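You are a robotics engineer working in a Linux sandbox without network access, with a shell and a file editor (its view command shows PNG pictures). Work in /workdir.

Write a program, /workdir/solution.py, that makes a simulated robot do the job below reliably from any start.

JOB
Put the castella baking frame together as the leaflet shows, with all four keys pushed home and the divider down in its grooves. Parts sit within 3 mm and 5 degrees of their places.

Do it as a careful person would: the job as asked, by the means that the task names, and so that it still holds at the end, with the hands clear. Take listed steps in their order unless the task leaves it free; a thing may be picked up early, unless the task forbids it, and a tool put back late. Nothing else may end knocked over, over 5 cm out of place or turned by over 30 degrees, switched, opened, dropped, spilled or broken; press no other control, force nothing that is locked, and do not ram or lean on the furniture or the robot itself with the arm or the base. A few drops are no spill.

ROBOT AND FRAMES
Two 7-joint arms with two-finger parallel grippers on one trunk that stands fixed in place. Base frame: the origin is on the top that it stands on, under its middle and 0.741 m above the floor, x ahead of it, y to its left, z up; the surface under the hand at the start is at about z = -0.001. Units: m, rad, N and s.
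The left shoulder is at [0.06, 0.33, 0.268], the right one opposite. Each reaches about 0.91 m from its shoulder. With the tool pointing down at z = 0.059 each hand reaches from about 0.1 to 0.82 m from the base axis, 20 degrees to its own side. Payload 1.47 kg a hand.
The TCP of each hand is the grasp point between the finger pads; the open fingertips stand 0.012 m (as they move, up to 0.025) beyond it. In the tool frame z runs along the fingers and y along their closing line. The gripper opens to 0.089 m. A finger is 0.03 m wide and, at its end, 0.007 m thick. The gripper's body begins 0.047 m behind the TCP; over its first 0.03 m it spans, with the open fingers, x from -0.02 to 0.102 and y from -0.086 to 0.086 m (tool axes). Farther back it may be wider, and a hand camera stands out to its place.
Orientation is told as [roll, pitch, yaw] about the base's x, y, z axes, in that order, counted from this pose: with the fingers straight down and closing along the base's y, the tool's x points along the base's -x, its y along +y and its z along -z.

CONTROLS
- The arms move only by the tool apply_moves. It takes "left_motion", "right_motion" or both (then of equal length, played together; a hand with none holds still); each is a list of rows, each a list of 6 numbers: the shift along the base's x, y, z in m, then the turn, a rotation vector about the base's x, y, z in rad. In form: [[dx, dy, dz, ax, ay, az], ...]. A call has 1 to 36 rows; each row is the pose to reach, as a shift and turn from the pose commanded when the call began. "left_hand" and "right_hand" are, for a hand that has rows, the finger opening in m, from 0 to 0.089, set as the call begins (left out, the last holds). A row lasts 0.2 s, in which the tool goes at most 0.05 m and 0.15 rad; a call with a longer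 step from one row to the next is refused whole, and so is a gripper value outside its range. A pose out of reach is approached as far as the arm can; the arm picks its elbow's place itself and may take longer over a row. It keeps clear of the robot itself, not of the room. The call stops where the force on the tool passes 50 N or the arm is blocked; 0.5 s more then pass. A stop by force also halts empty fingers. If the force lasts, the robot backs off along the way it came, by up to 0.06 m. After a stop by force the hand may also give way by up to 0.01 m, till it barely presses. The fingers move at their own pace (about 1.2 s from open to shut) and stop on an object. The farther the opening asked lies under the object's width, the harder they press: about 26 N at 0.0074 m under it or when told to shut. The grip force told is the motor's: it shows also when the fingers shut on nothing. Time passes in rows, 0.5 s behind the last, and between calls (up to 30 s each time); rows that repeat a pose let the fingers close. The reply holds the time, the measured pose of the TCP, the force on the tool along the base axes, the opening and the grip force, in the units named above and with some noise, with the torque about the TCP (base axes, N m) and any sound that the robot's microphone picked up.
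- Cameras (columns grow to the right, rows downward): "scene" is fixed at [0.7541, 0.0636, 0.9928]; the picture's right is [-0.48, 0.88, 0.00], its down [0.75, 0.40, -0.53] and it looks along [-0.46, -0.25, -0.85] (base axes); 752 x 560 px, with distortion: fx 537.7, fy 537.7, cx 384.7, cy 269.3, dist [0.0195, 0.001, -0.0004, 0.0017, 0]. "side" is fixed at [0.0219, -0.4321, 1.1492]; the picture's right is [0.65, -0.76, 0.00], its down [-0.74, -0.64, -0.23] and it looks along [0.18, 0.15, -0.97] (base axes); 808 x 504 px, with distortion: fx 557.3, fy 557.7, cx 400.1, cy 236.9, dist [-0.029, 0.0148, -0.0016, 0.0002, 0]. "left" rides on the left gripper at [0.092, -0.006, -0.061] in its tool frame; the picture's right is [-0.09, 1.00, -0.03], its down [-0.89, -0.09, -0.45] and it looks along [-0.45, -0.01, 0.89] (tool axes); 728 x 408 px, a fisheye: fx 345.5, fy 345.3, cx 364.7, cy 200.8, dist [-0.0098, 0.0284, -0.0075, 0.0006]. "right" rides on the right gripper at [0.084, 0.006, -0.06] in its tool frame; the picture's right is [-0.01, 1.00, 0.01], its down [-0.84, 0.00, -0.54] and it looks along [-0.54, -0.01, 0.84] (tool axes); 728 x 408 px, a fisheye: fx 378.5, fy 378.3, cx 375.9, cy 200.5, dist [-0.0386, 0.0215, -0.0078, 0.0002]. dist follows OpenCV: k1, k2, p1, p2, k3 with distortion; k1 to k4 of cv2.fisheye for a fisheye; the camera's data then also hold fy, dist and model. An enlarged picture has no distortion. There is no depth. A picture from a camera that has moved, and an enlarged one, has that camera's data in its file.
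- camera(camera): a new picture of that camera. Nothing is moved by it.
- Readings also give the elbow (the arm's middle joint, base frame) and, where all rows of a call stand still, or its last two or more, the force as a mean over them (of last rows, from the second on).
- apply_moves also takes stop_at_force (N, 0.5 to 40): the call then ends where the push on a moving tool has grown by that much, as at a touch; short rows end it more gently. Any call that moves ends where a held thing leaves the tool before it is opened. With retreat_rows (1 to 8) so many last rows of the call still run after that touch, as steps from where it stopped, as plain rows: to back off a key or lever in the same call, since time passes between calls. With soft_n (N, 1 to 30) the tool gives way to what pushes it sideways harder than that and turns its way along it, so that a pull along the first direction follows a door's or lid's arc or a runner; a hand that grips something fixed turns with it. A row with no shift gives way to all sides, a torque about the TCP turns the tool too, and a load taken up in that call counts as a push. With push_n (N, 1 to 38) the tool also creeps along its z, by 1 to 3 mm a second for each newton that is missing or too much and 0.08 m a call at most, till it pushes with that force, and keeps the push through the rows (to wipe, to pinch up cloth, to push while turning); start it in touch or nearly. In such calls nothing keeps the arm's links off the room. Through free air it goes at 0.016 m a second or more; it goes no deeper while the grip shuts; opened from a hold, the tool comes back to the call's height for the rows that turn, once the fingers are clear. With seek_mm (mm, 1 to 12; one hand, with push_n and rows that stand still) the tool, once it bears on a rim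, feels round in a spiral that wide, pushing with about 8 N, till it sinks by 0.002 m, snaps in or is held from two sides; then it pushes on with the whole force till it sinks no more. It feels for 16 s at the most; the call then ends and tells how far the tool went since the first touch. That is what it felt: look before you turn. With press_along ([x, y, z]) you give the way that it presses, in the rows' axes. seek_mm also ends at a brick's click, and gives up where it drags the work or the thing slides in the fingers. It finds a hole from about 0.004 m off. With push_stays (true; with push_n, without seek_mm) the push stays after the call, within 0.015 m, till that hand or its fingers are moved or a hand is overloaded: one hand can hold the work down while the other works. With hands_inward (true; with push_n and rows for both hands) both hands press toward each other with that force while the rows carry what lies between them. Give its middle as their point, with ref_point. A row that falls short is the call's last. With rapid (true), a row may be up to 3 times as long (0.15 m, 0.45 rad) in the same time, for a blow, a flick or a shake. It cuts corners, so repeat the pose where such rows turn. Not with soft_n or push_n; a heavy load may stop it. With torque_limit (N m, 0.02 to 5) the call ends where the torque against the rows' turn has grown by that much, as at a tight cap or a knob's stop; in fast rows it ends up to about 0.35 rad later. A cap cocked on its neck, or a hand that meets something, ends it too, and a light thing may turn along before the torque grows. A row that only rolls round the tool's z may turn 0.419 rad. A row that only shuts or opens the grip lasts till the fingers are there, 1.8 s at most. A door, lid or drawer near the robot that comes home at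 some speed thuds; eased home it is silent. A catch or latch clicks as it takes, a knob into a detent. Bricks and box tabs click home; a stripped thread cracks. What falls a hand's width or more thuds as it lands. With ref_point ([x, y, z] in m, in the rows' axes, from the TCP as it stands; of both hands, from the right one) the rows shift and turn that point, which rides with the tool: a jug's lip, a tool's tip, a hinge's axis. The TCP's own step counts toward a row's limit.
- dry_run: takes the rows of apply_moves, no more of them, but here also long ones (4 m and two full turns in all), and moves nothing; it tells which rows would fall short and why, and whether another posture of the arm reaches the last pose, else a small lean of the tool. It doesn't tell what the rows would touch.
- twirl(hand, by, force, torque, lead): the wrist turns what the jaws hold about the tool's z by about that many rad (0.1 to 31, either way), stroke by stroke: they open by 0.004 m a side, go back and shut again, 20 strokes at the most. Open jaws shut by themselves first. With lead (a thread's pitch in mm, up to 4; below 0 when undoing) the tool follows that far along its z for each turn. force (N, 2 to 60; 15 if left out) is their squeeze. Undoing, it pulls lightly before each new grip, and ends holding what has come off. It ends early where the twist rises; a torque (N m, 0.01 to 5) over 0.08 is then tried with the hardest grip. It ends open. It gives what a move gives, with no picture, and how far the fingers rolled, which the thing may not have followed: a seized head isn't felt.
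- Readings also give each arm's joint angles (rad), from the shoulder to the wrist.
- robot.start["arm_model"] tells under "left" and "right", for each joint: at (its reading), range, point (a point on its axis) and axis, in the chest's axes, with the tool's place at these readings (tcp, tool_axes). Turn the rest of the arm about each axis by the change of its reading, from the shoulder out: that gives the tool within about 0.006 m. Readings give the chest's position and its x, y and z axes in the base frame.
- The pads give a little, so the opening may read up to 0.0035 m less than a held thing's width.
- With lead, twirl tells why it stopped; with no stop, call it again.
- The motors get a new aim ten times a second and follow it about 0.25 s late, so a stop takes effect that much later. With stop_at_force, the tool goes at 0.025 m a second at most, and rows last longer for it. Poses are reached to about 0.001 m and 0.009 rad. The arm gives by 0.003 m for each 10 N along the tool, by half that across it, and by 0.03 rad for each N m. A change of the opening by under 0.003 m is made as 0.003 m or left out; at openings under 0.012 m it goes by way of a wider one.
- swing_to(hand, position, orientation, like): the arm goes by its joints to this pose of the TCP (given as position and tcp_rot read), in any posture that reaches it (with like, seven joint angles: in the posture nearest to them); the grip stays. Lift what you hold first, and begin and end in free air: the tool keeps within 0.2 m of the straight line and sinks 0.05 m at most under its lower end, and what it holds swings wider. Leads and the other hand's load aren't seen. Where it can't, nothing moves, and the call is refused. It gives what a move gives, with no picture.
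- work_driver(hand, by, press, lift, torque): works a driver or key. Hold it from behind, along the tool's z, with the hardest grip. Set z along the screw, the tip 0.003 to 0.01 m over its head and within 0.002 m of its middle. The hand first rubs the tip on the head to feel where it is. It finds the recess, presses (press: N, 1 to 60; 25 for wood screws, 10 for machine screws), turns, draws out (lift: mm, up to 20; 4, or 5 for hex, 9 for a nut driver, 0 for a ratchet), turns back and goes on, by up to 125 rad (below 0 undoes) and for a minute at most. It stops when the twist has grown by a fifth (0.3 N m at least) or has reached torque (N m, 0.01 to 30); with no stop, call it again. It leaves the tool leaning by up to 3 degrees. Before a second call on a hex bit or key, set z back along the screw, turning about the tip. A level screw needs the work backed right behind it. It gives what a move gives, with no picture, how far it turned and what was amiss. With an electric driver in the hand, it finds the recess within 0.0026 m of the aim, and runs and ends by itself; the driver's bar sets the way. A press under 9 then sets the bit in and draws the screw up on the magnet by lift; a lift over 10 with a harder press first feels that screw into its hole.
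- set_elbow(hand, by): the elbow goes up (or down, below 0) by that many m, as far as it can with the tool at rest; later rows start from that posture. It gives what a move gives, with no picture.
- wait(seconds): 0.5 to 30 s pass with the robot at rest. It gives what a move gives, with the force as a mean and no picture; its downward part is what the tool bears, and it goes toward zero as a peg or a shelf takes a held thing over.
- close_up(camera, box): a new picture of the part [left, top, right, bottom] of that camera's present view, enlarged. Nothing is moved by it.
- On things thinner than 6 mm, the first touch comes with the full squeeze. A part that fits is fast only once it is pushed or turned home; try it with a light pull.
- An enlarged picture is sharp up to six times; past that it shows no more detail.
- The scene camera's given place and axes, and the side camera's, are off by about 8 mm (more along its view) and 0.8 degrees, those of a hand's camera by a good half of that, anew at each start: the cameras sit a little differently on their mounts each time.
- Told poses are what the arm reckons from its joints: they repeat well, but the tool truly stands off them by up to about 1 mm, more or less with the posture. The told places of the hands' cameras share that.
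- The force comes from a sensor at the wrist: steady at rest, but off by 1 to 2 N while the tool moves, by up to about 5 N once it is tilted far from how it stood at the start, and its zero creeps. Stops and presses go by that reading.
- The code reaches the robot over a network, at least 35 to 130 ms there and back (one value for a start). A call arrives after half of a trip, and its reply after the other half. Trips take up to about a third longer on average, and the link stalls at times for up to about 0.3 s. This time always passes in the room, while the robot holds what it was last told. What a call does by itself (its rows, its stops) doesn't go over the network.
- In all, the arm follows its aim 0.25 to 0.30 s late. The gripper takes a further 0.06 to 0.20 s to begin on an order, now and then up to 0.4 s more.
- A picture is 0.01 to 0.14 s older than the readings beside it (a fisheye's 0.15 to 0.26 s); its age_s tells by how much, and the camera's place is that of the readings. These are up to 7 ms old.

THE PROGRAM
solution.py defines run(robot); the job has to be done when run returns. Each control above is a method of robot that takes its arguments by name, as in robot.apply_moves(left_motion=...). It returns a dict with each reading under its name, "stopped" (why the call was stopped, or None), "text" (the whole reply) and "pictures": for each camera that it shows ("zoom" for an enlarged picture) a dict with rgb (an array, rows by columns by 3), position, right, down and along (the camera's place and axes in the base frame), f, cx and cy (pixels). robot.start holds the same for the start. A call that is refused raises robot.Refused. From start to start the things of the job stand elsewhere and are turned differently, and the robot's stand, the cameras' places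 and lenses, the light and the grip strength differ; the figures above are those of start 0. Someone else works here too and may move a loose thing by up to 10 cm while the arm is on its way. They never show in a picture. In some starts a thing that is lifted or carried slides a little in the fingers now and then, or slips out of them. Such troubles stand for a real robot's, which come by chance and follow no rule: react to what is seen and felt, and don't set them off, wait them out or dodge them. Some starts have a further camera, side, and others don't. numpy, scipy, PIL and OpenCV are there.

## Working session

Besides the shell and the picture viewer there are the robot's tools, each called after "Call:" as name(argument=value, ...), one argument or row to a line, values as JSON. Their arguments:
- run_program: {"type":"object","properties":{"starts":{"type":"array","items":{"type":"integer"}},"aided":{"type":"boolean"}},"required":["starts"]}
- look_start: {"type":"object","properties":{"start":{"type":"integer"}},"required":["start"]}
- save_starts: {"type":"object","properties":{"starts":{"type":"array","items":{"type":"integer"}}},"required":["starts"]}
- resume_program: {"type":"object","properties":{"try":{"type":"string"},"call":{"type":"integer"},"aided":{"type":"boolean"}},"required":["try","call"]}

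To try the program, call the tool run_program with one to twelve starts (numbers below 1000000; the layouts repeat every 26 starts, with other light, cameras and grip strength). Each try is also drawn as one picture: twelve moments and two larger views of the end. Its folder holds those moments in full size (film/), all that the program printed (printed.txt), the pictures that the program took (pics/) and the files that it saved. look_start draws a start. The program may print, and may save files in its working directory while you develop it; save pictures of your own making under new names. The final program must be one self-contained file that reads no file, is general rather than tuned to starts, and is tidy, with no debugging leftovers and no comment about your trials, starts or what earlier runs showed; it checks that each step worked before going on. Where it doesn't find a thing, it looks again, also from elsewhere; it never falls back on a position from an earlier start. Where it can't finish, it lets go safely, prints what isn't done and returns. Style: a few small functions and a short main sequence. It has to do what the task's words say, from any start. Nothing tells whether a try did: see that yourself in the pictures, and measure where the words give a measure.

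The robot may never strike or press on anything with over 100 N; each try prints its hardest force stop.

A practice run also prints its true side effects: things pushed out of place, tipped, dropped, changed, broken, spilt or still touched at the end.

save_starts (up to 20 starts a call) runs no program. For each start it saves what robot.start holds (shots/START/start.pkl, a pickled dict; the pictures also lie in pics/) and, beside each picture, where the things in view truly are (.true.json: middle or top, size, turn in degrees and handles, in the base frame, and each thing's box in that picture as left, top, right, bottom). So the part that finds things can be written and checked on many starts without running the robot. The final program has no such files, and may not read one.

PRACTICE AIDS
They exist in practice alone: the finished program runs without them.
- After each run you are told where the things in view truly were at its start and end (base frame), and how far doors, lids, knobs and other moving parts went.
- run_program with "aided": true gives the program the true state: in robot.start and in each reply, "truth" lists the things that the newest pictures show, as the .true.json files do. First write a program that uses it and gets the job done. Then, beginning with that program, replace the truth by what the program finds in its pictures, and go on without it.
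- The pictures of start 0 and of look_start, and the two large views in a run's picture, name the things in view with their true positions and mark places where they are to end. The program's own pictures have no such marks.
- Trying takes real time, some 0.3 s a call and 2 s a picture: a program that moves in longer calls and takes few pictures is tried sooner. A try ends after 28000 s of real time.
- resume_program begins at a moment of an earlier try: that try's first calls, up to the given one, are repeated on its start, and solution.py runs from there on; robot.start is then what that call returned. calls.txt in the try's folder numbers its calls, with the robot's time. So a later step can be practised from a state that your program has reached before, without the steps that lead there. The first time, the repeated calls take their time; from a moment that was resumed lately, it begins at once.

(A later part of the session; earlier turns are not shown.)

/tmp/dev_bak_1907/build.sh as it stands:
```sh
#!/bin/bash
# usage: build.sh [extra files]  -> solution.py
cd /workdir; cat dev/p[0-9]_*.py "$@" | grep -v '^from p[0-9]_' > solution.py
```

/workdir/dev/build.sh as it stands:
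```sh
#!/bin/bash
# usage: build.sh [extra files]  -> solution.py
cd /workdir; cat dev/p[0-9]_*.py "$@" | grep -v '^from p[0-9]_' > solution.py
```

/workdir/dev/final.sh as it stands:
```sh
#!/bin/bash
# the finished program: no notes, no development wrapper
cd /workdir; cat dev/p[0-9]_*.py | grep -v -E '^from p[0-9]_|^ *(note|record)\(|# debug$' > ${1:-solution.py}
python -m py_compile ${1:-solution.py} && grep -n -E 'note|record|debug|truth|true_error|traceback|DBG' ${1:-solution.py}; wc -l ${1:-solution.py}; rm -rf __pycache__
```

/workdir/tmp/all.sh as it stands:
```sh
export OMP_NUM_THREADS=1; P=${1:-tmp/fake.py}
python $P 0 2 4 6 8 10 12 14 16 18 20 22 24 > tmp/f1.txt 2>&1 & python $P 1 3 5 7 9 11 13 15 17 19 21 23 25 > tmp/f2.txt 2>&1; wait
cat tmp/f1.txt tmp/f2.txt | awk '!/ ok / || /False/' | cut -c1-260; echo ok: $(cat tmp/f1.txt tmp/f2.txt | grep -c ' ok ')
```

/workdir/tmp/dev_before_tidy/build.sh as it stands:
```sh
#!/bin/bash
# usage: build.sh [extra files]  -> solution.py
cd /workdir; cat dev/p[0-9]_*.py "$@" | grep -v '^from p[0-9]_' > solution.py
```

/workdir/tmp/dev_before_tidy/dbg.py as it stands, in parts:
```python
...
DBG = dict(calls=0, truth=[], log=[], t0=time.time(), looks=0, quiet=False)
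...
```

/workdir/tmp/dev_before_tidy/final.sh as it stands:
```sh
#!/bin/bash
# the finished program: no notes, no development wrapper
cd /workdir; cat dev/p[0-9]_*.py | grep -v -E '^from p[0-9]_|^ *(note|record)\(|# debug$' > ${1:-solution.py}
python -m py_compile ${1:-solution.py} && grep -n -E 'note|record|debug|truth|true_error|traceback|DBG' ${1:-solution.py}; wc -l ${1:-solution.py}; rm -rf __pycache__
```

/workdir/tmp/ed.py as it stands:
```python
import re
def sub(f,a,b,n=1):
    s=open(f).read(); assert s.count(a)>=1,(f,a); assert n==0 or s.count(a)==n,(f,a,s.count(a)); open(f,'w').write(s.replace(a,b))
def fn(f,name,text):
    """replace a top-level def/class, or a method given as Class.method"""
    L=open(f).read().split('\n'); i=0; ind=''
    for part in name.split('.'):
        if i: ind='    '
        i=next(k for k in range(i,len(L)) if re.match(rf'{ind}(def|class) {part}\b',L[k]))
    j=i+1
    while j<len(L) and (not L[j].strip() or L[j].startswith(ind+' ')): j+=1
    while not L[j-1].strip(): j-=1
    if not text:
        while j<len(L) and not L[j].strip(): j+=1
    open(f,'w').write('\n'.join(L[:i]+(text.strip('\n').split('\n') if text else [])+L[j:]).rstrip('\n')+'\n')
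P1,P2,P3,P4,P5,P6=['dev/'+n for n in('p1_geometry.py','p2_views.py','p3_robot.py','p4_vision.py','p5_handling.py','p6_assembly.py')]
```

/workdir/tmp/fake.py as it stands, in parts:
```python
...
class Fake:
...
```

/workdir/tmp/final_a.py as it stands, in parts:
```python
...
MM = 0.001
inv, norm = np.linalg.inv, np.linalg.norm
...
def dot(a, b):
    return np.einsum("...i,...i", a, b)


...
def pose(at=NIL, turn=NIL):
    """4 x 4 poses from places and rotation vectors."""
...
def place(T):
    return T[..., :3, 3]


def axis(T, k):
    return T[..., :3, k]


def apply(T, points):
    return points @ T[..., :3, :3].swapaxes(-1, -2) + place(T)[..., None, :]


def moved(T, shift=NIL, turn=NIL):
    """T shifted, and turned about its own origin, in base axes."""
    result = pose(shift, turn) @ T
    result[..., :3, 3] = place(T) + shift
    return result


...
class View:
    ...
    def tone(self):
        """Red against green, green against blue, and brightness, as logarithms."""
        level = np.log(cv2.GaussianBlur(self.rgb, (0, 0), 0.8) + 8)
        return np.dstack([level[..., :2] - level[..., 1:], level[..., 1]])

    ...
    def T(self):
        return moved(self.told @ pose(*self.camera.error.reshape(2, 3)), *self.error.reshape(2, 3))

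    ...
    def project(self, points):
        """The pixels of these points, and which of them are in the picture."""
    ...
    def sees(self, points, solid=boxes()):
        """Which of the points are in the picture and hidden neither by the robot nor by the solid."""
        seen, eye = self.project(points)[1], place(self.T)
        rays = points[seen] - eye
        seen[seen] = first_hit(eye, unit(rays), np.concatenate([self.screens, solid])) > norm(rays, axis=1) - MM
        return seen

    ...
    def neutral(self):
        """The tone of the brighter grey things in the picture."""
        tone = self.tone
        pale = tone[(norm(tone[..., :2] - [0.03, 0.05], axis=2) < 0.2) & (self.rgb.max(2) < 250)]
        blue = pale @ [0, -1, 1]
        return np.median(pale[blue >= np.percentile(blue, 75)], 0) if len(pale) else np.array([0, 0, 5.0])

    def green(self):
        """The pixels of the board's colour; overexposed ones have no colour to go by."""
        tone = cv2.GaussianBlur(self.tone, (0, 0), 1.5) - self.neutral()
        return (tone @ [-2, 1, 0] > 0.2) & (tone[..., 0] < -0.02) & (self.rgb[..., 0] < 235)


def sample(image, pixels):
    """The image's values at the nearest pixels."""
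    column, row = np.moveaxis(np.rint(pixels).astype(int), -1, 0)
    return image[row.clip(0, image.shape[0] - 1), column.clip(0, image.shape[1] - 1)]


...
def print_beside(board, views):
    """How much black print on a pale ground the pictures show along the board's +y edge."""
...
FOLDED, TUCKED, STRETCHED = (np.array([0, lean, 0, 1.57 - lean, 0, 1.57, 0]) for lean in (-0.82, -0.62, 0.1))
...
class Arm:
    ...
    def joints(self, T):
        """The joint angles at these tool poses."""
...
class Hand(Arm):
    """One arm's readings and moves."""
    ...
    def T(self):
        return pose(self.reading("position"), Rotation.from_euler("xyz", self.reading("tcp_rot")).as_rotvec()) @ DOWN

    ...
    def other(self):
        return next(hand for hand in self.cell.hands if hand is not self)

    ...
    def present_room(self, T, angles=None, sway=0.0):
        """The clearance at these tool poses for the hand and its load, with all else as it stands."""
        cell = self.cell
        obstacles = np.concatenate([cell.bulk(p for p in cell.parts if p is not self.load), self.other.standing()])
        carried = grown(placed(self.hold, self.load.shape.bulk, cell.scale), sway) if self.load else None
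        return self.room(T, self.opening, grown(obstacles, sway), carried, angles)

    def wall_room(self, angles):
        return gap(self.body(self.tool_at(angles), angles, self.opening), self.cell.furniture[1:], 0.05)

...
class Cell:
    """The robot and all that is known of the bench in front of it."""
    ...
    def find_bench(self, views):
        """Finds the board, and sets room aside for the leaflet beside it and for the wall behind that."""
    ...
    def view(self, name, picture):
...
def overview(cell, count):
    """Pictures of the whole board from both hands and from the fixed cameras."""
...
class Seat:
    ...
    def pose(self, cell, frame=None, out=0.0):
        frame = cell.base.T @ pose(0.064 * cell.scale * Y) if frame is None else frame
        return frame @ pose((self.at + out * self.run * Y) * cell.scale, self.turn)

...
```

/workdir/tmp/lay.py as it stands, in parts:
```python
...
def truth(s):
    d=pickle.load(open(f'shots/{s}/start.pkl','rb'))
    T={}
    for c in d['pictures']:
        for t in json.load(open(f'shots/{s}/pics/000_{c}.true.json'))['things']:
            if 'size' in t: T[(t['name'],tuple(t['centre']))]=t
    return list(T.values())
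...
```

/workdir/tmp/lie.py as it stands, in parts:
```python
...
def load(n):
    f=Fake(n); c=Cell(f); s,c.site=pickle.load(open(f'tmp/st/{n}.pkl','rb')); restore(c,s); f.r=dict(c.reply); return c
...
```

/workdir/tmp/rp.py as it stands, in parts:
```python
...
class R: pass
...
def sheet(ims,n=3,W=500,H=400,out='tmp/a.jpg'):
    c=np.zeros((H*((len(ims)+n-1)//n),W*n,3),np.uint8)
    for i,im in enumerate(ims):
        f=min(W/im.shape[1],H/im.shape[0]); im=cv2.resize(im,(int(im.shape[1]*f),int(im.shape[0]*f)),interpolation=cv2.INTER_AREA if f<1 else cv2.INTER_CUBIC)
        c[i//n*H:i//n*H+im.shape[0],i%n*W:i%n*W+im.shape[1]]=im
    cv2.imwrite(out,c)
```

```bash
cd /workdir; ls shots | wc -l; cat > tmp/b0.py <<'E'
"""the first board estimate, from the start pictures alone"""
from rp import *
import json
from lay import truth
def starts():
    seen=set()
    for f in sorted(glob.glob('shots/*/start.pkl')):
        n=int(f.split('/')[1]); seen.add(n); yield n,pickle.load(open(f,'rb'))
    os.makedirs('/tmp/st',exist_ok=True)
    for f in sorted(glob.glob('runs/0[34]*/log.pkl')):
        n=int(f.split('/')[1].split('start')[1])
        if n in seen: continue
        if not os.path.exists(f'/tmp/st/{n}.pkl'): pickle.dump(pickle.load(open(f,'rb'))[0],open(f'/tmp/st/{n}.pkl','wb'))
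        s=pickle.load(open(f'/tmp/st/{n}.pkl','rb'))
        if len(s.get('pictures',()))>2: seen.add(n); yield n,s
TB={6:(.458,.177,15),7:(.486,-.177,167)}
for n in range(26):
    if n not in TB: b=[t for t in truth(n) if 'board' in t['name']][0]; TB[n]=(*b['centre'][:2],b['yaw'])
Hand.leave_wall=lambda s:None
def first(s):
    r=R(); r.start=s; c=Cell(r); vs=[c.view(k,p) for k,p in s['pictures'].items()]; c.find_bench(vs); return c,vs
if __name__=='__main__':
    rows=[]
    for n,s in starts():
        try: c,vs=first(s)
        except Setback: print(n,'NO BOARD'); continue
        x,y,a=TB[n%26]; T=inv(pose([x,y,0],Z*np.radians(a)))@c.board; e=np.r_[T[:2,3]/MM,np.degrees(np.arctan2(T[1,0],T[0,0]))]; rows.append(abs(e))
        if (abs(e)>[110,45,7]).any(): print(n,n%26,e.round(),c.board_half)
    print(len(rows),np.median(rows,0),np.percentile(rows,90,0))
E
PYTHONPATH=$PYTHONPATH:tmp python tmp/b0.py; cat > tmp/t2.py <<'E'
from b0 import *
c,vs=first(pickle.load(open('/tmp/st/306.pkl','rb'))); ims=[]
for v in vs:
    im=v.lens['rgb'][...,::-1].copy(); g=v.green(); g[::2]=False; im[g]=(255,0,255); ims.append(im); print(v.camera.name,v.neutral())
sheet(ims,2,500,330)
E
PYTHONPATH=$PYTHONPATH:tmp python tmp/t2.py
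```

```text
54
306 20 [631. 564. -25.] [0.51 0.28]
104 [5.37 3.33 0.5 ] [12.37  8.93  1.  ]
scene [0.12 0.04 5.31]
right [0.01 0.09 5.36]
left [0.06 0.06 5.22]
side [0.08 0.08 5.18]
```

View /workdir/tmp/a.jpg

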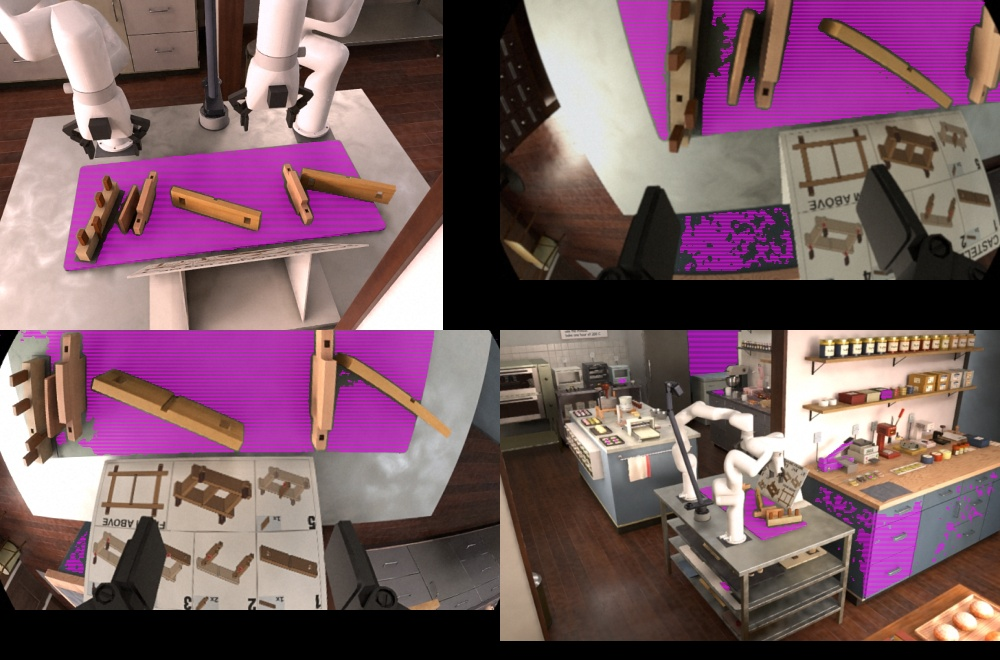

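Call:
save_starts(
  starts=[5206,7000,7001,7002,7003,7004,7005,7006,7007,7008,7009,7010,7011,7012,7013,7014,7015,7016,7017,7018],
)

```text
shots/5206: start.pkl, pics/000_scene.true.json, pics/000_right.true.json, pics/000_left.true.json, pics/000_side.true.json
shots/7000: start.pkl, pics/000_scene.true.json, pics/000_right.true.json, pics/000_left.true.json, pics/000_side.true.json
shots/7001: start.pkl, pics/000_scene.true.json, pics/000_right.true.json, pics/000_left.true.json, pics/000_side.true.json
shots/7002: start.pkl, pics/000_scene.true.json, pics/000_right.true.json, pics/000_left.true.json, pics/000_side.true.json
shots/7003: start.pkl, pics/000_scene.true.json, pics/000_right.true.json, pics/000_left.true.json, pics/000_side.true.json
shots/7004: start.pkl, pics/000_scene.true.json, pics/000_right.true.json, pics/000_left.true.json, pics/000_side.true.json
shots/7005: start.pkl, pics/000_scene.true.json, pics/000_right.true.json, pics/000_left.true.json, pics/000_side.true.json
shots/7006: start.pkl, pics/000_scene.true.json, pics/000_right.true.json, pics/000_left.true.json, pics/000_side.true.json
shots/7007: start.pkl, pics/000_scene.true.json, pics/000_right.true.json, pics/000_left.true.json, pics/000_side.true.json
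shots/7008: start.pkl, pics/000_scene.true.json, pics/000_right.true.json, pics/000_left.true.json, pics/000_side.true.json
shots/7009: start.pkl, pics/000_scene.true.json, pics/000_right.true.json, pics/000_left.true.json, pics/000_side.true.json
shots/7010: start.pkl, pics/000_scene.true.json, pics/000_right.true.json, pics/000_left.true.json, pics/000_side.true.json
shots/7011: start.pkl, pics/000_scene.true.json, pics/000_right.true.json, pics/000_left.true.json, pics/000_side.true.json
shots/7012: start.pkl, pics/000_scene.true.json, pics/000_right.true.json, pics/000_left.true.json, pics/000_side.true.json
shots/7013: start.pkl, pics/000_scene.true.json, pics/000_right.true.json, pics/000_left.true.json, pics/000_side.true.json
shots/7014: start.pkl, pics/000_scene.true.json, pics/000_right.true.json, pics/000_left.true.json, pics/000_side.true.json
shots/7015: start.pkl, pics/000_scene.true.json, pics/000_right.true.json, pics/000_left.true.json, pics/000_side.true.json
shots/7016: start.pkl, pics/000_scene.true.json, pics/000_right.true.json, pics/000_left.true.json, pics/000_side.true.json
shots/7017: start.pkl, pics/000_scene.true.json, pics/000_right.true.json, pics/000_left.true.json, pics/000_side.true.json
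shots/7018: start.pkl, pics/000_scene.true.json, pics/000_right.true.json, pics/000_left.true.json, pics/000_side.true.json
```

```bash
cd /workdir; export PYTHONPATH=$PYTHONPATH:tmp; python tmp/b0.py; cat > tmp/t2.py <<'E'
from b0 import *
on,off=[],[]
for n,s in starts():
    c,vs=first(s); x,y,a=TB[n%26]; B=pose([x,y,.006],Z*np.radians(a))
    for v in vs:
        rays=v.rays(4); eye=place(v.T); P=eye+rays*((.006-eye[2])/np.minimum(rays[...,2],-1e-3))[...,None]
        L=abs(apply(inv(B),P.reshape(-1,3))).reshape(P.shape); g=v.green()[2::4,2::4]; t=(cv2.GaussianBlur(v.tone,(0,0),1.5)-v.neutral())[2::4,2::4]
        i=g&(L[...,0]<.38)&(L[...,1]<.15); o=g&((L[...,0]>.55)|(L[...,1]>.22))&(norm(P[...,:2]-[.5,0],axis=2)<1.1)
        if i.sum()>100: on.append([n,*np.percentile(t[i][:,1],[5,50])])
        if o.sum()>100: off.append([n,o.sum(),*np.percentile(t[o][:,1],[50,95])])
on,off=np.array(on),np.array(off)
print('board g-b: 5% and median per view; percentiles over views'); print(np.percentile(on[:,1:],[0,1,5,50],axis=0).T)
print('other',len(off)); print(np.percentile(off[:,2:],[10,50,75,90,100],axis=0).T); print(off[np.argsort(-off[:,1])[:10]])
E
python tmp/t2.py
```

```text
7009 15 [  -5.  -13. -180.] [0.44 0.18]
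306 20 [631. 564. -25.] [0.51 0.28]
124 [5.37 3.39 0.5 ] [12.37  9.25  1.  ]
board g-b: 5% and median per view; percentiles over views
[[-0.02  0.02  0.05  0.12]
 [-0.    0.05  0.08  0.15]]
other 291
[[-0.12 -0.07  0.01  0.07  0.18]
 [-0.08  0.08  0.14  0.18  0.5 ]]
[[7008.   2445.     -0.1     0.07]
 [7017.   2338.     -0.08    0.1 ]
 [  39.   2116.     -0.08    0.12]
 [   6.   2103.     -0.07   -0.03]
 [ 213.   2095.     -0.1     0.  ]
 [ 202.   1988.     -0.14    0.11]
 [5206.   1900.     -0.11   -0.02]
 [7000.   1829.     -0.08    0.08]
 [  43.   1822.     -0.1     0.12]
 [  15.   1745.     -0.14    0.1 ]]
```

```bash
cd /workdir; export PYTHONPATH=$PYTHONPATH:tmp; cat > tmp/e.py <<'E'
from ed import *
sub(P2,'''        tone = cv2.GaussianBlur(self.tone, (0, 0), 1.5) - self.neutral()
        return (tone @ [-2, 1, 0] > 0.2) & (tone[..., 0] < -0.02) & (self.rgb[..., 0] < 235)''',
'''        redder, yellower, _ = np.moveaxis(cv2.GaussianBlur(self.tone, (0, 0), 1.5) - self.neutral(), -1, 0)
        return (yellower - 2 * redder > 0.2) & (redder < -0.02) & (yellower > -0.02) & (self.rgb[..., 0] < 235)''')
E
python tmp/e.py; cat > tmp/t2.py <<'E'
from b0 import *
rows=[]
for n,s in starts():
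    c,vs=first(s); x,y,a=TB[n%26]; B=c.board if dot(axis(c.board,0),[np.cos(np.radians(a)),np.sin(np.radians(a)),0])>0 else moved(c.board,turn=np.pi*Z)
    rows.append([n,n%26,len(vs),100*print_beside(B,vs),100*print_beside(moved(B,turn=np.pi*Z),vs),norm(place(B)[:2]-[x,y])/MM])
    if n==7009: sheet([v.lens['rgb'][...,::-1].copy() for v in vs],2,500,330)
rows=np.array(rows); print(rows[np.argsort(rows[:,3]/(rows[:,4]+.01))[:10]]); print(np.percentile(rows[:,3:],[0,10,50,90,100],axis=0).T)
E
python tmp/t2.py
```

```text
[[7009.     15.      4.     15.49   27.47   13.96]
 [ 301.     15.      4.     16.91    8.59    8.48]
 [  10.     10.      4.     15.38    7.37   14.73]
 [  48.     22.      4.      8.1     2.63    7.77]
 [7017.     23.      4.     17.62    4.04   11.74]
 [   0.      0.      4.     18.86    4.12   17.93]
 [ 202.     20.      4.     12.48    2.4     6.27]
 [ 205.     23.      4.     18.15    3.44   22.9 ]
 [7016.     22.      4.     12.27    2.25   12.36]
 [ 201.     19.      4.      9.27    1.69    4.07]]
[[ 6.95 11.72 14.88 17.88 20.35]
 [ 0.    0.    0.23  1.8  27.47]
 [ 0.41  3.13  7.67 14.86 52.85]]
```

View /workdir/tmp/a.jpg

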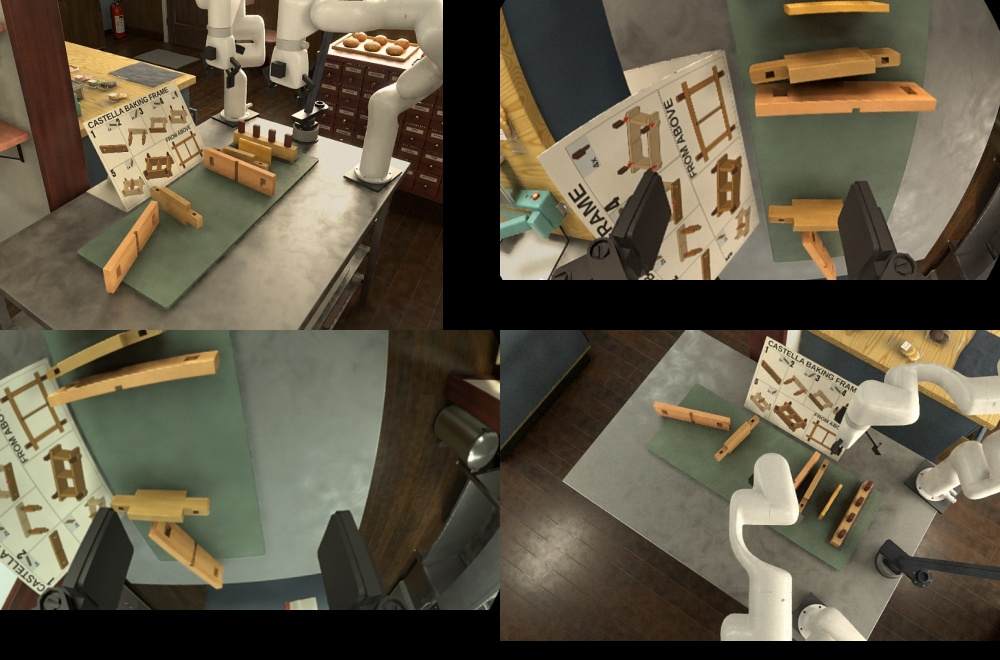

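```bash
cd /workdir; export PYTHONPATH=$PYTHONPATH:tmp; cat > tmp/t2.py <<'E'
from b0 import *
D=[]; TH=(.25,.35,.45,.6)
along, up = np.random.default_rng(0).uniform(0, 1, (2, 3000))
for n,s in starts():
    c,vs=first(s); x,y,a=TB[n%26]; B=c.board if dot(axis(c.board,0),[np.cos(np.radians(a)),np.sin(np.radians(a)),0])>0 else moved(c.board,turn=np.pi*Z)
    d=np.zeros((2,4,1+len(TH)))
    for j,v in enumerate(vs):
        grey, patch = np.log(v.rgb[..., 1] + 8), np.ones((9, 9)); pale = cv2.dilate(grey, patch) > np.percentile(grey, 60); hat=pale*cv2.morphologyEx(grey, cv2.MORPH_BLACKHAT, patch)
        for i,b in enumerate((B,moved(B,turn=np.pi*Z))):
            P=apply(b, np.c_[0.36 * along - 0.18, 0.205 + 0.11 * up, 0.03 + 0.19 * up]); h=sample(hat,v.project(P[v.sees(P)])[0])
            d[i,j]=[len(h),*[(h>t).sum()/max(len(h),1) for t in TH]]
    D.append((n,d))
pickle.dump(D,open('/tmp/ink.pkl','wb'))
N=np.array([n for n,_ in D]); A=np.array([d for _,d in D]); w=A[...,0]
print(dict(D)[7009])
for k,t in enumerate(TH):
    f=A[...,k+1]
    for name,sc in (('mean',(f*w).sum(2)/(w.sum(2)+1)),('clip.15',(f.clip(0,.15)*w).sum(2)/(w.sum(2)+1)),('clip.08',(f.clip(0,.08)*w).sum(2)/(w.sum(2)+1)),('geo',np.exp((np.log(f+.01)*w).sum(2)/(w.sum(2)+1)+np.log(.01)/(w.sum(2)+1)))):
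        r=(sc[:,0]+1e-3)/(sc[:,1]+1e-3); o=np.argsort(r)[:4]; print(t,name,N[o],r[o],'least true %.3f'%sc[:,0].min(),'most false %.3f'%sc[:,1].max())
E
python tmp/t2.py
```

```text
[[[3000.      0.15    0.11    0.09    0.06]
  [2626.      0.12    0.08    0.06    0.04]
  [2400.      0.1     0.07    0.05    0.03]
  [2662.      0.25    0.18    0.12    0.08]]

 [[3000.      0.75    0.67    0.57    0.45]
  [1268.      0.      0.      0.      0.  ]
  [2529.      0.      0.      0.      0.  ]
  [1350.      0.      0.      0.      0.  ]]]
0.25 mean [7009  301   10   48] [0.57 1.96 2.07 3.01] least true 0.069 most false 0.275
0.25 clip.15 [7009   10  301   48] [2.3  2.6  2.8  3.01] least true 0.069 most false 0.055
0.25 clip.08 [   0 7017  205   48] [1.92 1.95 2.29 2.45] least true 0.054 most false 0.041
0.25 geo [  48  201 7009  202] [2.26 2.58 3.06 3.69] least true 0.057 most false 0.050
0.35 mean [7009  301   10   48] [0.46 1.93 2.   2.65] least true 0.051 most false 0.247
0.35 clip.15 [7009   10  301   48] [1.91 2.14 2.21 2.65] least true 0.051 most false 0.055
0.35 clip.08 [7017   48 7009    0] [2.39 2.54 2.61 2.68] least true 0.047 most false 0.033
0.35 geo [  48 7009  201 7017] [1.67 2.46 2.47 3.34] least true 0.045 most false 0.047
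0.45 mean [7009  301   48   10] [0.39 1.83 1.94 2.05] least true 0.037 most false 0.209
0.45 clip.15 [7009  301   48   10] [1.47 1.83 1.94 2.02] least true 0.037 most false 0.055
0.45 clip.08 [  48 7009   10  301] [1.94 2.27 2.56 2.57] least true 0.037 most false 0.029
0.45 geo [   48  7009   201 20020] [1.3  1.94 2.51 2.69] least true 0.036 most false 0.045
0.6 mean [7009  301   10   48] [0.31 2.12 2.63 2.67] least true 0.020 most false 0.165
0.6 clip.15 [7009  301   10   48] [0.91 2.12 2.63 2.67] least true 0.020 most false 0.055
0.6 clip.08 [7009  301   10   48] [1.68 2.06 2.57 2.67] least true 0.020 most false 0.029
0.6 geo [ 7009    48 20020    26] [1.38 1.52 1.88 2.13] least true 0.025 most false 0.041
```

```bash
cd /workdir; export PYTHONPATH=$PYTHONPATH:tmp; cat > tmp/t2.py <<'E'
from b0 import *
D=[]
along, up = np.random.default_rng(0).uniform(0, 1, (2, 3000))
for n,s in starts():
    c,vs=first(s); x,y,a=TB[n%26]; B=c.board if dot(axis(c.board,0),[np.cos(np.radians(a)),np.sin(np.radians(a)),0])>0 else moved(c.board,turn=np.pi*Z)
    d=np.zeros((2,4,6))
    for j,v in enumerate(vs):
        grey, patch = np.log(v.rgb[..., 1] + 8), np.ones((9, 9)); hat=cv2.morphologyEx(grey, cv2.MORPH_BLACKHAT, patch)>.25
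        med=np.log(cv2.medianBlur(v.rgb[...,1].astype(np.uint8),15)+8.); bl=cv2.blur(grey,(21,21))
        inks=[hat&(med>np.percentile(grey,60)),hat&(med>np.percentile(grey,45)),hat&(bl>np.percentile(grey,50)),hat&(bl>np.percentile(grey,40)),hat&(bl>np.percentile(grey,40))&(cv2.dilate(grey, patch) > np.percentile(grey, 60))]
        for i,b in enumerate((B,moved(B,turn=np.pi*Z))):
            P=apply(b, np.c_[0.36 * along - 0.18, 0.205 + 0.11 * up, 0.03 + 0.19 * up]); px=v.project(P[v.sees(P)])[0]
            d[i,j]=[len(px),*[sample(k,px).sum()/max(len(px),1) for k in inks]]
    D.append((n,d))
N=np.array([n for n,_ in D]); A=np.array([d for _,d in D]); w=A[...,0]
for k in range(5):
    f=A[...,k+1]
    for name,sc in (('mean',(f*w).sum(2)/(w.sum(2)+1)),('clip.15',(f.clip(0,.15)*w).sum(2)/(w.sum(2)+1))):
        r=(sc[:,0]+1e-3)/(sc[:,1]+1e-3); o=np.argsort(r)[:4]; print(k,name,N[o],r[o],'least true %.3f'%sc[:,0].min(),'most false %.3f'%sc[:,1].max())
E
python tmp/t2.py
cat > tmp/t1.py <<'E'
from fake import *
DBG['quiet']=True
r=Fake(5206); c=Cell(r); c.find_bench([c.view(k,p) for k,p in r.start['pictures'].items()]); c.picture=lambda name:name
h=c.hands[0]; print(r.start['left_joint angles'],h.angles,h.present_room(h.aim),h.wall_room(h.angles))
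print(overview(c,5),h.angles); print(overview(c,5))
E
python tmp/t1.py
```

```text
0 mean [7009 7016  201  205] [1.23 8.24 9.39 9.68] least true 0.017 most false 0.101
0 clip.15 [7009  205 7016  201] [2.07 7.56 8.24 9.39] least true 0.017 most false 0.055
1 mean [7009  301   10  306] [0.6  3.34 3.51 3.99] least true 0.046 most false 0.240
1 clip.15 [7009  301   10  306] [2.25 2.74 2.89 3.02] least true 0.046 most false 0.055
2 mean [7009  306  301  205] [0.72 4.82 6.33 6.97] least true 0.031 most false 0.215
2 clip.15 [7009  306  205  301] [2.29 3.38 5.16 5.28] least true 0.031 most false 0.055
3 mean [7009   10  301  306] [0.55 1.12 1.45 3.89] least true 0.060 most false 0.283
3 clip.15 [7009   10  301  306] [2.31 2.7  2.81 3.01] least true 0.060 most false 0.055
4 mean [7009  301   10 7017] [0.56 1.96 2.09 4.67] least true 0.058 most false 0.274
4 clip.15 [7009   10  301 7017] [2.3  2.63 2.8  3.79] least true 0.058 most false 0.055
[-1.098, -0.387, 0.548, 2.154, 0.206, 1.328, 2.508] [-0.25 -0.32 -0.    2.07  0.    1.39  2.69] -0.0038163065910339355 -0.0038163065910339355
['right', 'right', 'right', 'right', 'right', 'scene', 'side'] [-0.25 -0.32 -0.    2.07  0.    1.39  2.69]
['right', 'right', 'right', 'right', 'right', 'scene', 'side']
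```

```bash
cd /workdir; export PYTHONPATH=$PYTHONPATH:tmp; cat > tmp/t2.py <<'E'
from b0 import *
along, up = np.random.default_rng(0).uniform(0, 1, (2, 600))
c,vs=first(pickle.load(open('shots/7009/start.pkl','rb'))); v=vs[0]; im=v.lens['rgb'][...,::-1].copy()
for q in v.project(apply(c.board, np.c_[0.36 * along - 0.18, 0.205 + 0.11 * up, 0.03 + 0.19 * up]))[0]: cv2.circle(im,tuple(q.astype(int)),1,(255,0,255),-1)
s=pickle.load(open('shots/5206/start.pkl','rb'))['pictures']
sheet([im,s['scene']['rgb'][...,::-1].copy(),s['side']['rgb'][...,::-1].copy()],3,480,360)
E
python tmp/t2.py
cat > tmp/t1.py <<'E'
from fake import *
DBG['quiet']=True
Hand.leave_wall=lambda s:None
r=Fake(5206); c=Cell(r); c.find_bench([c.view(k,p) for k,p in r.start['pictures'].items()]); c.picture=lambda name:name
h=c.hands[0]; print(place(h.T),place(h.other.T),place(c.board)/MM)
turns=np.c_[np.arange(-1.4,1.3,.1)]*Z; tools=pose(h.shoulder+.03*Z,turns)@pose(-h.shoulder)@h.aim
print('now',h.wall_room(h.angles)); print(h.joints(tools)[:,0]); print((h.wall_room(h.joints(tools))/MM).round()); print((h.present_room(tools)/MM).round())
E
python tmp/t1.py
```

```text
[0.41 0.5  0.3 ] [ 0.46 -0.    0.32] [458.12 162.58   6.  ]
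now -0.02218848094344139
[ 0.95  0.85  0.75  0.65  0.55  0.45  0.35  0.25  0.15  0.05 -0.05 -0.15 -0.25 -0.35 -0.45 -0.55 -0.65 -0.75 -0.85 -0.95 -1.05 -1.15 -1.25 -1.35 -1.45 -1.55 -1.65]
[ -27.  -33.  -37.  -41.  -42.  -37.  -30.  -23.  -17.  -12.   -9.   -6.   -4.  -19.  -40.  -62.  -84. -106. -129. -151. -173. -194. -214. -226. -196. -165. -133.]
[ -27.  -33.  -37.  -41.  -42.  -37.  -30.  -23.  -17.  -12.   -9.   -6.   -4.  -19.  -40.  -62.  -84. -106. -129. -151. -173. -194. -214. -226. -196. -165. -133.]
```

View /workdir/tmp/a.jpg

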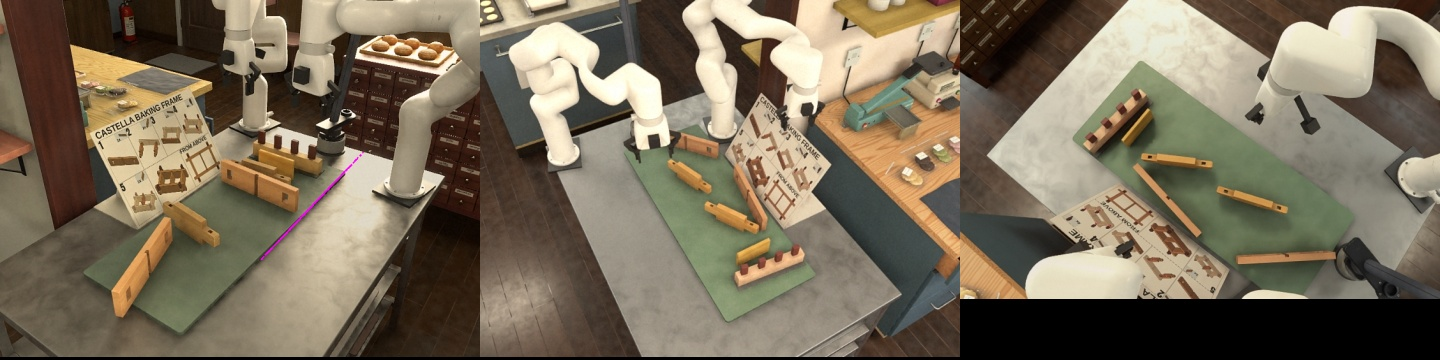

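```bash
cd /workdir; export PYTHONPATH=$PYTHONPATH:tmp; cat > tmp/t2.py <<'E'
from b0 import *
for n in range(26):
    s=pickle.load(open(f'shots/{n}/start.pkl','rb')); x,y,a=TB[n]; S.find_board=lambda *k:(pose([x,y,.006],Z*np.radians(a)),np.array([.45,.17])); c,vs=first(s)
    for h in c.hands:
        sw=np.c_[np.arange(-.4,1.3,.2)]*np.eye(7)[0]; r=h.wall_room(STRETCHED+sw)
        if r[3:].min()<.05: print(n,h.name,'start %.0f'%(h.wall_room(h.angles)/MM),'shoulder',(apply(inv(c.board),h.shoulder[None])[0,:2]/MM).round(),(r/MM).round(),(h.wall_room(TUCKED+sw)/MM).round())
E
python tmp/t2.py; cat > tmp/t1.py <<'E'
from b0 import *
rows=[]
for f in sorted(glob.glob('runs/03[789]*/log.pkl')+glob.glob('runs/041*/log.pkl')):
    n=int(f.split('/')[1].split('start')[1]); log=pickle.load(open(f,'rb'))[1]; x,y,a=TB[n%26]; T=inv(pose([x,y,0],Z*np.radians(a)))@log[-1][3]['board'][0]
    rows.append(apply(T,np.array([[-.245,.372,0]]))[0,:2]/MM-[-245,372])
print(len(rows)); print(np.percentile(rows,[0,10,50,90,100],axis=0).T)
E
python tmp/t1.py
```

```text
6 left start 26 shoulder [-345.  251.] [-16.  14.  21.  32.  32.  28.  29.  35.  43.] [-16.  13.   8.  -2. -16. -33. -54. -76. -83.]
20 left start 50 shoulder [-345. -262.] [50. 50. 29. 41. 50. 50. 50. 50. 50.] [50. 50. 50. 50. 50. 50. 50. 50. 50.]
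23 left start 50 shoulder [-433. -245.] [50. 50. 18. 46. 50. 50. 50. 50. 50.] [50. 50. 50. 50. 50. 50. 50. 50. 50.]
38
[[-101.06   -7.15   -2.19    5.3     7.68]
 [ -47.72   -4.96   -1.31    3.13    4.25]]
```

Call:
save_starts(
  starts=[7806,7832,7858,7884,7910,7807,7833,7859,7811,7837,7820,7846,7822,7848,7823,7849,7815,7841,7800,7803],
)

```text
shots/7806: start.pkl, pics/000_scene.true.json, pics/000_right.true.json, pics/000_left.true.json, pics/000_side.true.json
shots/7832: start.pkl, pics/000_scene.true.json, pics/000_right.true.json, pics/000_left.true.json, pics/000_side.true.json
shots/7858: start.pkl, pics/000_scene.true.json, pics/000_right.true.json, pics/000_left.true.json, pics/000_side.true.json
shots/7884: start.pkl, pics/000_scene.true.json, pics/000_right.true.json, pics/000_left.true.json, pics/000_side.true.json
shots/7910: start.pkl, pics/000_scene.true.json, pics/000_right.true.json, pics/000_left.true.json, pics/000_side.true.json
shots/7807: start.pkl, pics/000_scene.true.json, pics/000_right.true.json, pics/000_left.true.json, pics/000_side.true.json
shots/7833: start.pkl, pics/000_scene.true.json, pics/000_right.true.json, pics/000_left.true.json, pics/000_side.true.json
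start 7859: the simulator could not run this start; take another
shots/7811: start.pkl, pics/000_scene.true.json, pics/000_right.true.json, pics/000_left.true.json, pics/000_side.true.json
shots/7837: start.pkl, pics/000_scene.true.json, pics/000_right.true.json, pics/000_left.true.json, pics/000_side.true.json
shots/7820: start.pkl, pics/000_scene.true.json, pics/000_right.true.json, pics/000_left.true.json, pics/000_side.true.json
shots/7846: start.pkl, pics/000_scene.true.json, pics/000_right.true.json, pics/000_left.true.json, pics/000_side.true.json
shots/7822: start.pkl, pics/000_scene.true.json, pics/000_right.true.json, pics/000_left.true.json, pics/000_side.true.json
shots/7848: start.pkl, pics/000_scene.true.json, pics/000_right.true.json, pics/000_left.true.json, pics/000_side.true.json
shots/7823: start.pkl, pics/000_scene.true.json, pics/000_right.true.json, pics/000_left.true.json, pics/000_side.true.json
shots/7849: start.pkl, pics/000_scene.true.json, pics/000_right.true.json, pics/000_left.true.json, pics/000_side.true.json
shots/7815: start.pkl, pics/000_scene.true.json, pics/000_right.true.json, pics/000_left.true.json, pics/000_side.true.json
shots/7841: start.pkl, pics/000_scene.true.json, pics/000_right.true.json, pics/000_left.true.json, pics/000_side.true.json
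shots/7800: start.pkl, pics/000_scene.true.json, pics/000_right.true.json, pics/000_left.true.json, pics/000_side.true.json
shots/7803: start.pkl, pics/000_scene.true.json, pics/000_right.true.json, pics/000_left.true.json, pics/000_side.true.json
```

```bash
cd /workdir; export PYTHONPATH=$PYTHONPATH:tmp; cat > tmp/e.py <<'E'
from ed import *
fn(P2,'print_beside','''
def print_beside(board, views):
    """How much black print on a pale ground the pictures show along the board's +y edge; no one of them decides it."""
    along, up, deep = np.random.default_rng(0).uniform(0, 1, (3, 3000))
    points = apply(board, np.c_[0.36 * along - 0.18, 0.185 + 0.11 * up + 0.05 * deep, 0.03 + 0.19 * up])
    inked, looks = 0, 1
    for view in views:
        grey = np.log(view.rgb[..., 1] + 8)
        pale = cv2.blur(grey, (21, 21)) > np.median(grey)
        ink = pale & (cv2.morphologyEx(grey, cv2.MORPH_BLACKHAT, np.ones((9, 9))) > 0.25)
        marks = sample(ink, view.project(points[view.sees(points)])[0])
        inked, looks = inked + min(marks.sum(), 0.15 * len(marks)), looks + len(marks)
    return inked / looks
''')
E
python tmp/e.py; cat > tmp/t2.py <<'E'
from b0 import *
rows=[]
for n,s in starts():
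    c,vs=first(s); x,y,a=TB[n%26]; B=c.board if dot(axis(c.board,0),[np.cos(np.radians(a)),np.sin(np.radians(a)),0])>0 else moved(c.board,turn=np.pi*Z)
    T=inv(pose([x,y,0],Z*np.radians(a)))@B
    rows.append([n,n%26,100*print_beside(B,vs),100*print_beside(moved(B,turn=np.pi*Z),vs),*(apply(T,np.array([[-.245,.372,0]]))[0,:2]/MM-[-245,372]),*c.board_half/MM])
rows=np.array(rows); print(len(rows)); print(rows[np.argsort(rows[:,2]/(rows[:,3]+.01))[:6],:4]); print(rows[np.argsort(-norm(rows[:,4:6],axis=1))[:8]][:,[0,1,4,5,6,7]].round()); print(np.percentile(rows[:,2:],[0,10,50,90,100],axis=0).T)
E
python tmp/t2.py
```

```text
143
[[ 306.     20.      7.9     3.23]
 [7009.     15.     12.93    5.14]
 [ 201.     19.      7.94    2.27]
 [  85.      7.      9.49    2.65]
 [  13.     13.     12.97    2.72]
 [  50.     24.      9.25    1.7 ]]
[[ 211.    3.  -53.    5.  375.  169.]
 [7002.    8.   31.    1.  462.  174.]
 [  46.   20.  -30.   -2.  442.  173.]
 [7823.   23.  -28.    2.  467.  171.]
 [7003.    9.   26.   -5.  452.  177.]
 [7910.    6.  -16.  -15.  423.  177.]
 [7841.   15.   21.    4.  425.  168.]
 [  85.    7.  -19.   -6.  437.  168.]]
[[  3.06   6.93  10.82  13.36  14.4 ]
 [  0.     0.     0.01   0.8    5.14]
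 [-52.66 -12.19  -2.46   9.92  30.91]
 [-17.91  -9.28  -1.88   6.14  15.36]
 [374.97 421.15 436.29 453.43 466.56]
 [162.22 166.49 172.59 179.71 186.62]]
```

```bash
cd /workdir; export PYTHONPATH=$PYTHONPATH:tmp; cat > tmp/b1.py <<'E'
"""the second board estimate, from the first overview"""
from b0 import *
rows=[]
for f in sorted(glob.glob('runs/03[3-9]*/log.pkl')+glob.glob('runs/04[12]*/log.pkl')):
    run=f.split('/')[1]; n=int(run.split('start')[1]); L=Log(run)
    if len(L.r.start.get('pictures',()))<3 or len(L.log)<14: continue
    vs=[]
    for k,e in enumerate(L.log):
        if vs and vs[-1].camera.name in('scene','side') and [*e[1]][0] in('left','right'): break
        vs.append(L.at(k+1))
    c=L.cell; c.find_bench(vs); x,y,a=TB[n%26]; T=inv(pose([x,y,0],Z*np.radians(a)))@c.board
    rows.append([n,n%26,100*print_beside(c.board,vs),100*print_beside(moved(c.board,turn=np.pi*Z),vs),*(apply(T,np.array([[-.245,.372,0]]))[0,:2]/MM-[-245,372]),*c.board_half/MM])
rows=np.array(rows); print(len(rows)); print(rows[np.argsort(rows[:,2]/(rows[:,3]+.01))[:3],:4]); print(rows[np.argsort(-norm(rows[:,4:6],axis=1))[:4]][:,[0,1,4,5,6,7]].round()); print(np.percentile(rows[:,2:],[0,10,50,90,100],axis=0).T)
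E
sed -i 's/; L=Log(run)$/\n    try: L=Log(run)\n    except KeyError: continue/' tmp/b1.py; python tmp/b1.py; dev/build.sh dev/dbg.py; bash tmp/all.sh
```

```text
63
[[306.    20.     7.78   1.59]
 [201.    19.     7.5    1.15]
 [ 45.    19.     7.64   0.95]]
[[305.  19. -11.  -7. 438. 174.]
 [ 49.  23. -11.  -4. 436. 168.]
 [306.  20.  11.  -4. 430. 173.]
 [ 48.  22.  -4.  -9. 460. 169.]]
[[  4.44   7.67  10.15  11.52  12.05]
 [  0.     0.01   0.1    0.56   1.59]
 [-11.21  -6.3   -1.61   4.65  10.72]
 [ -8.8   -4.29  -0.44   3.29   6.68]
 [414.62 418.37 433.22 444.95 459.6 ]
 [162.59 164.32 169.77 175.78 182.06]]
ok: 26
```

```bash
cd /workdir; dev/final.sh; grep -nE '.{121,}' solution.py; cp solution.py tmp/final_b.py
```

```text
1959 solution.py
```

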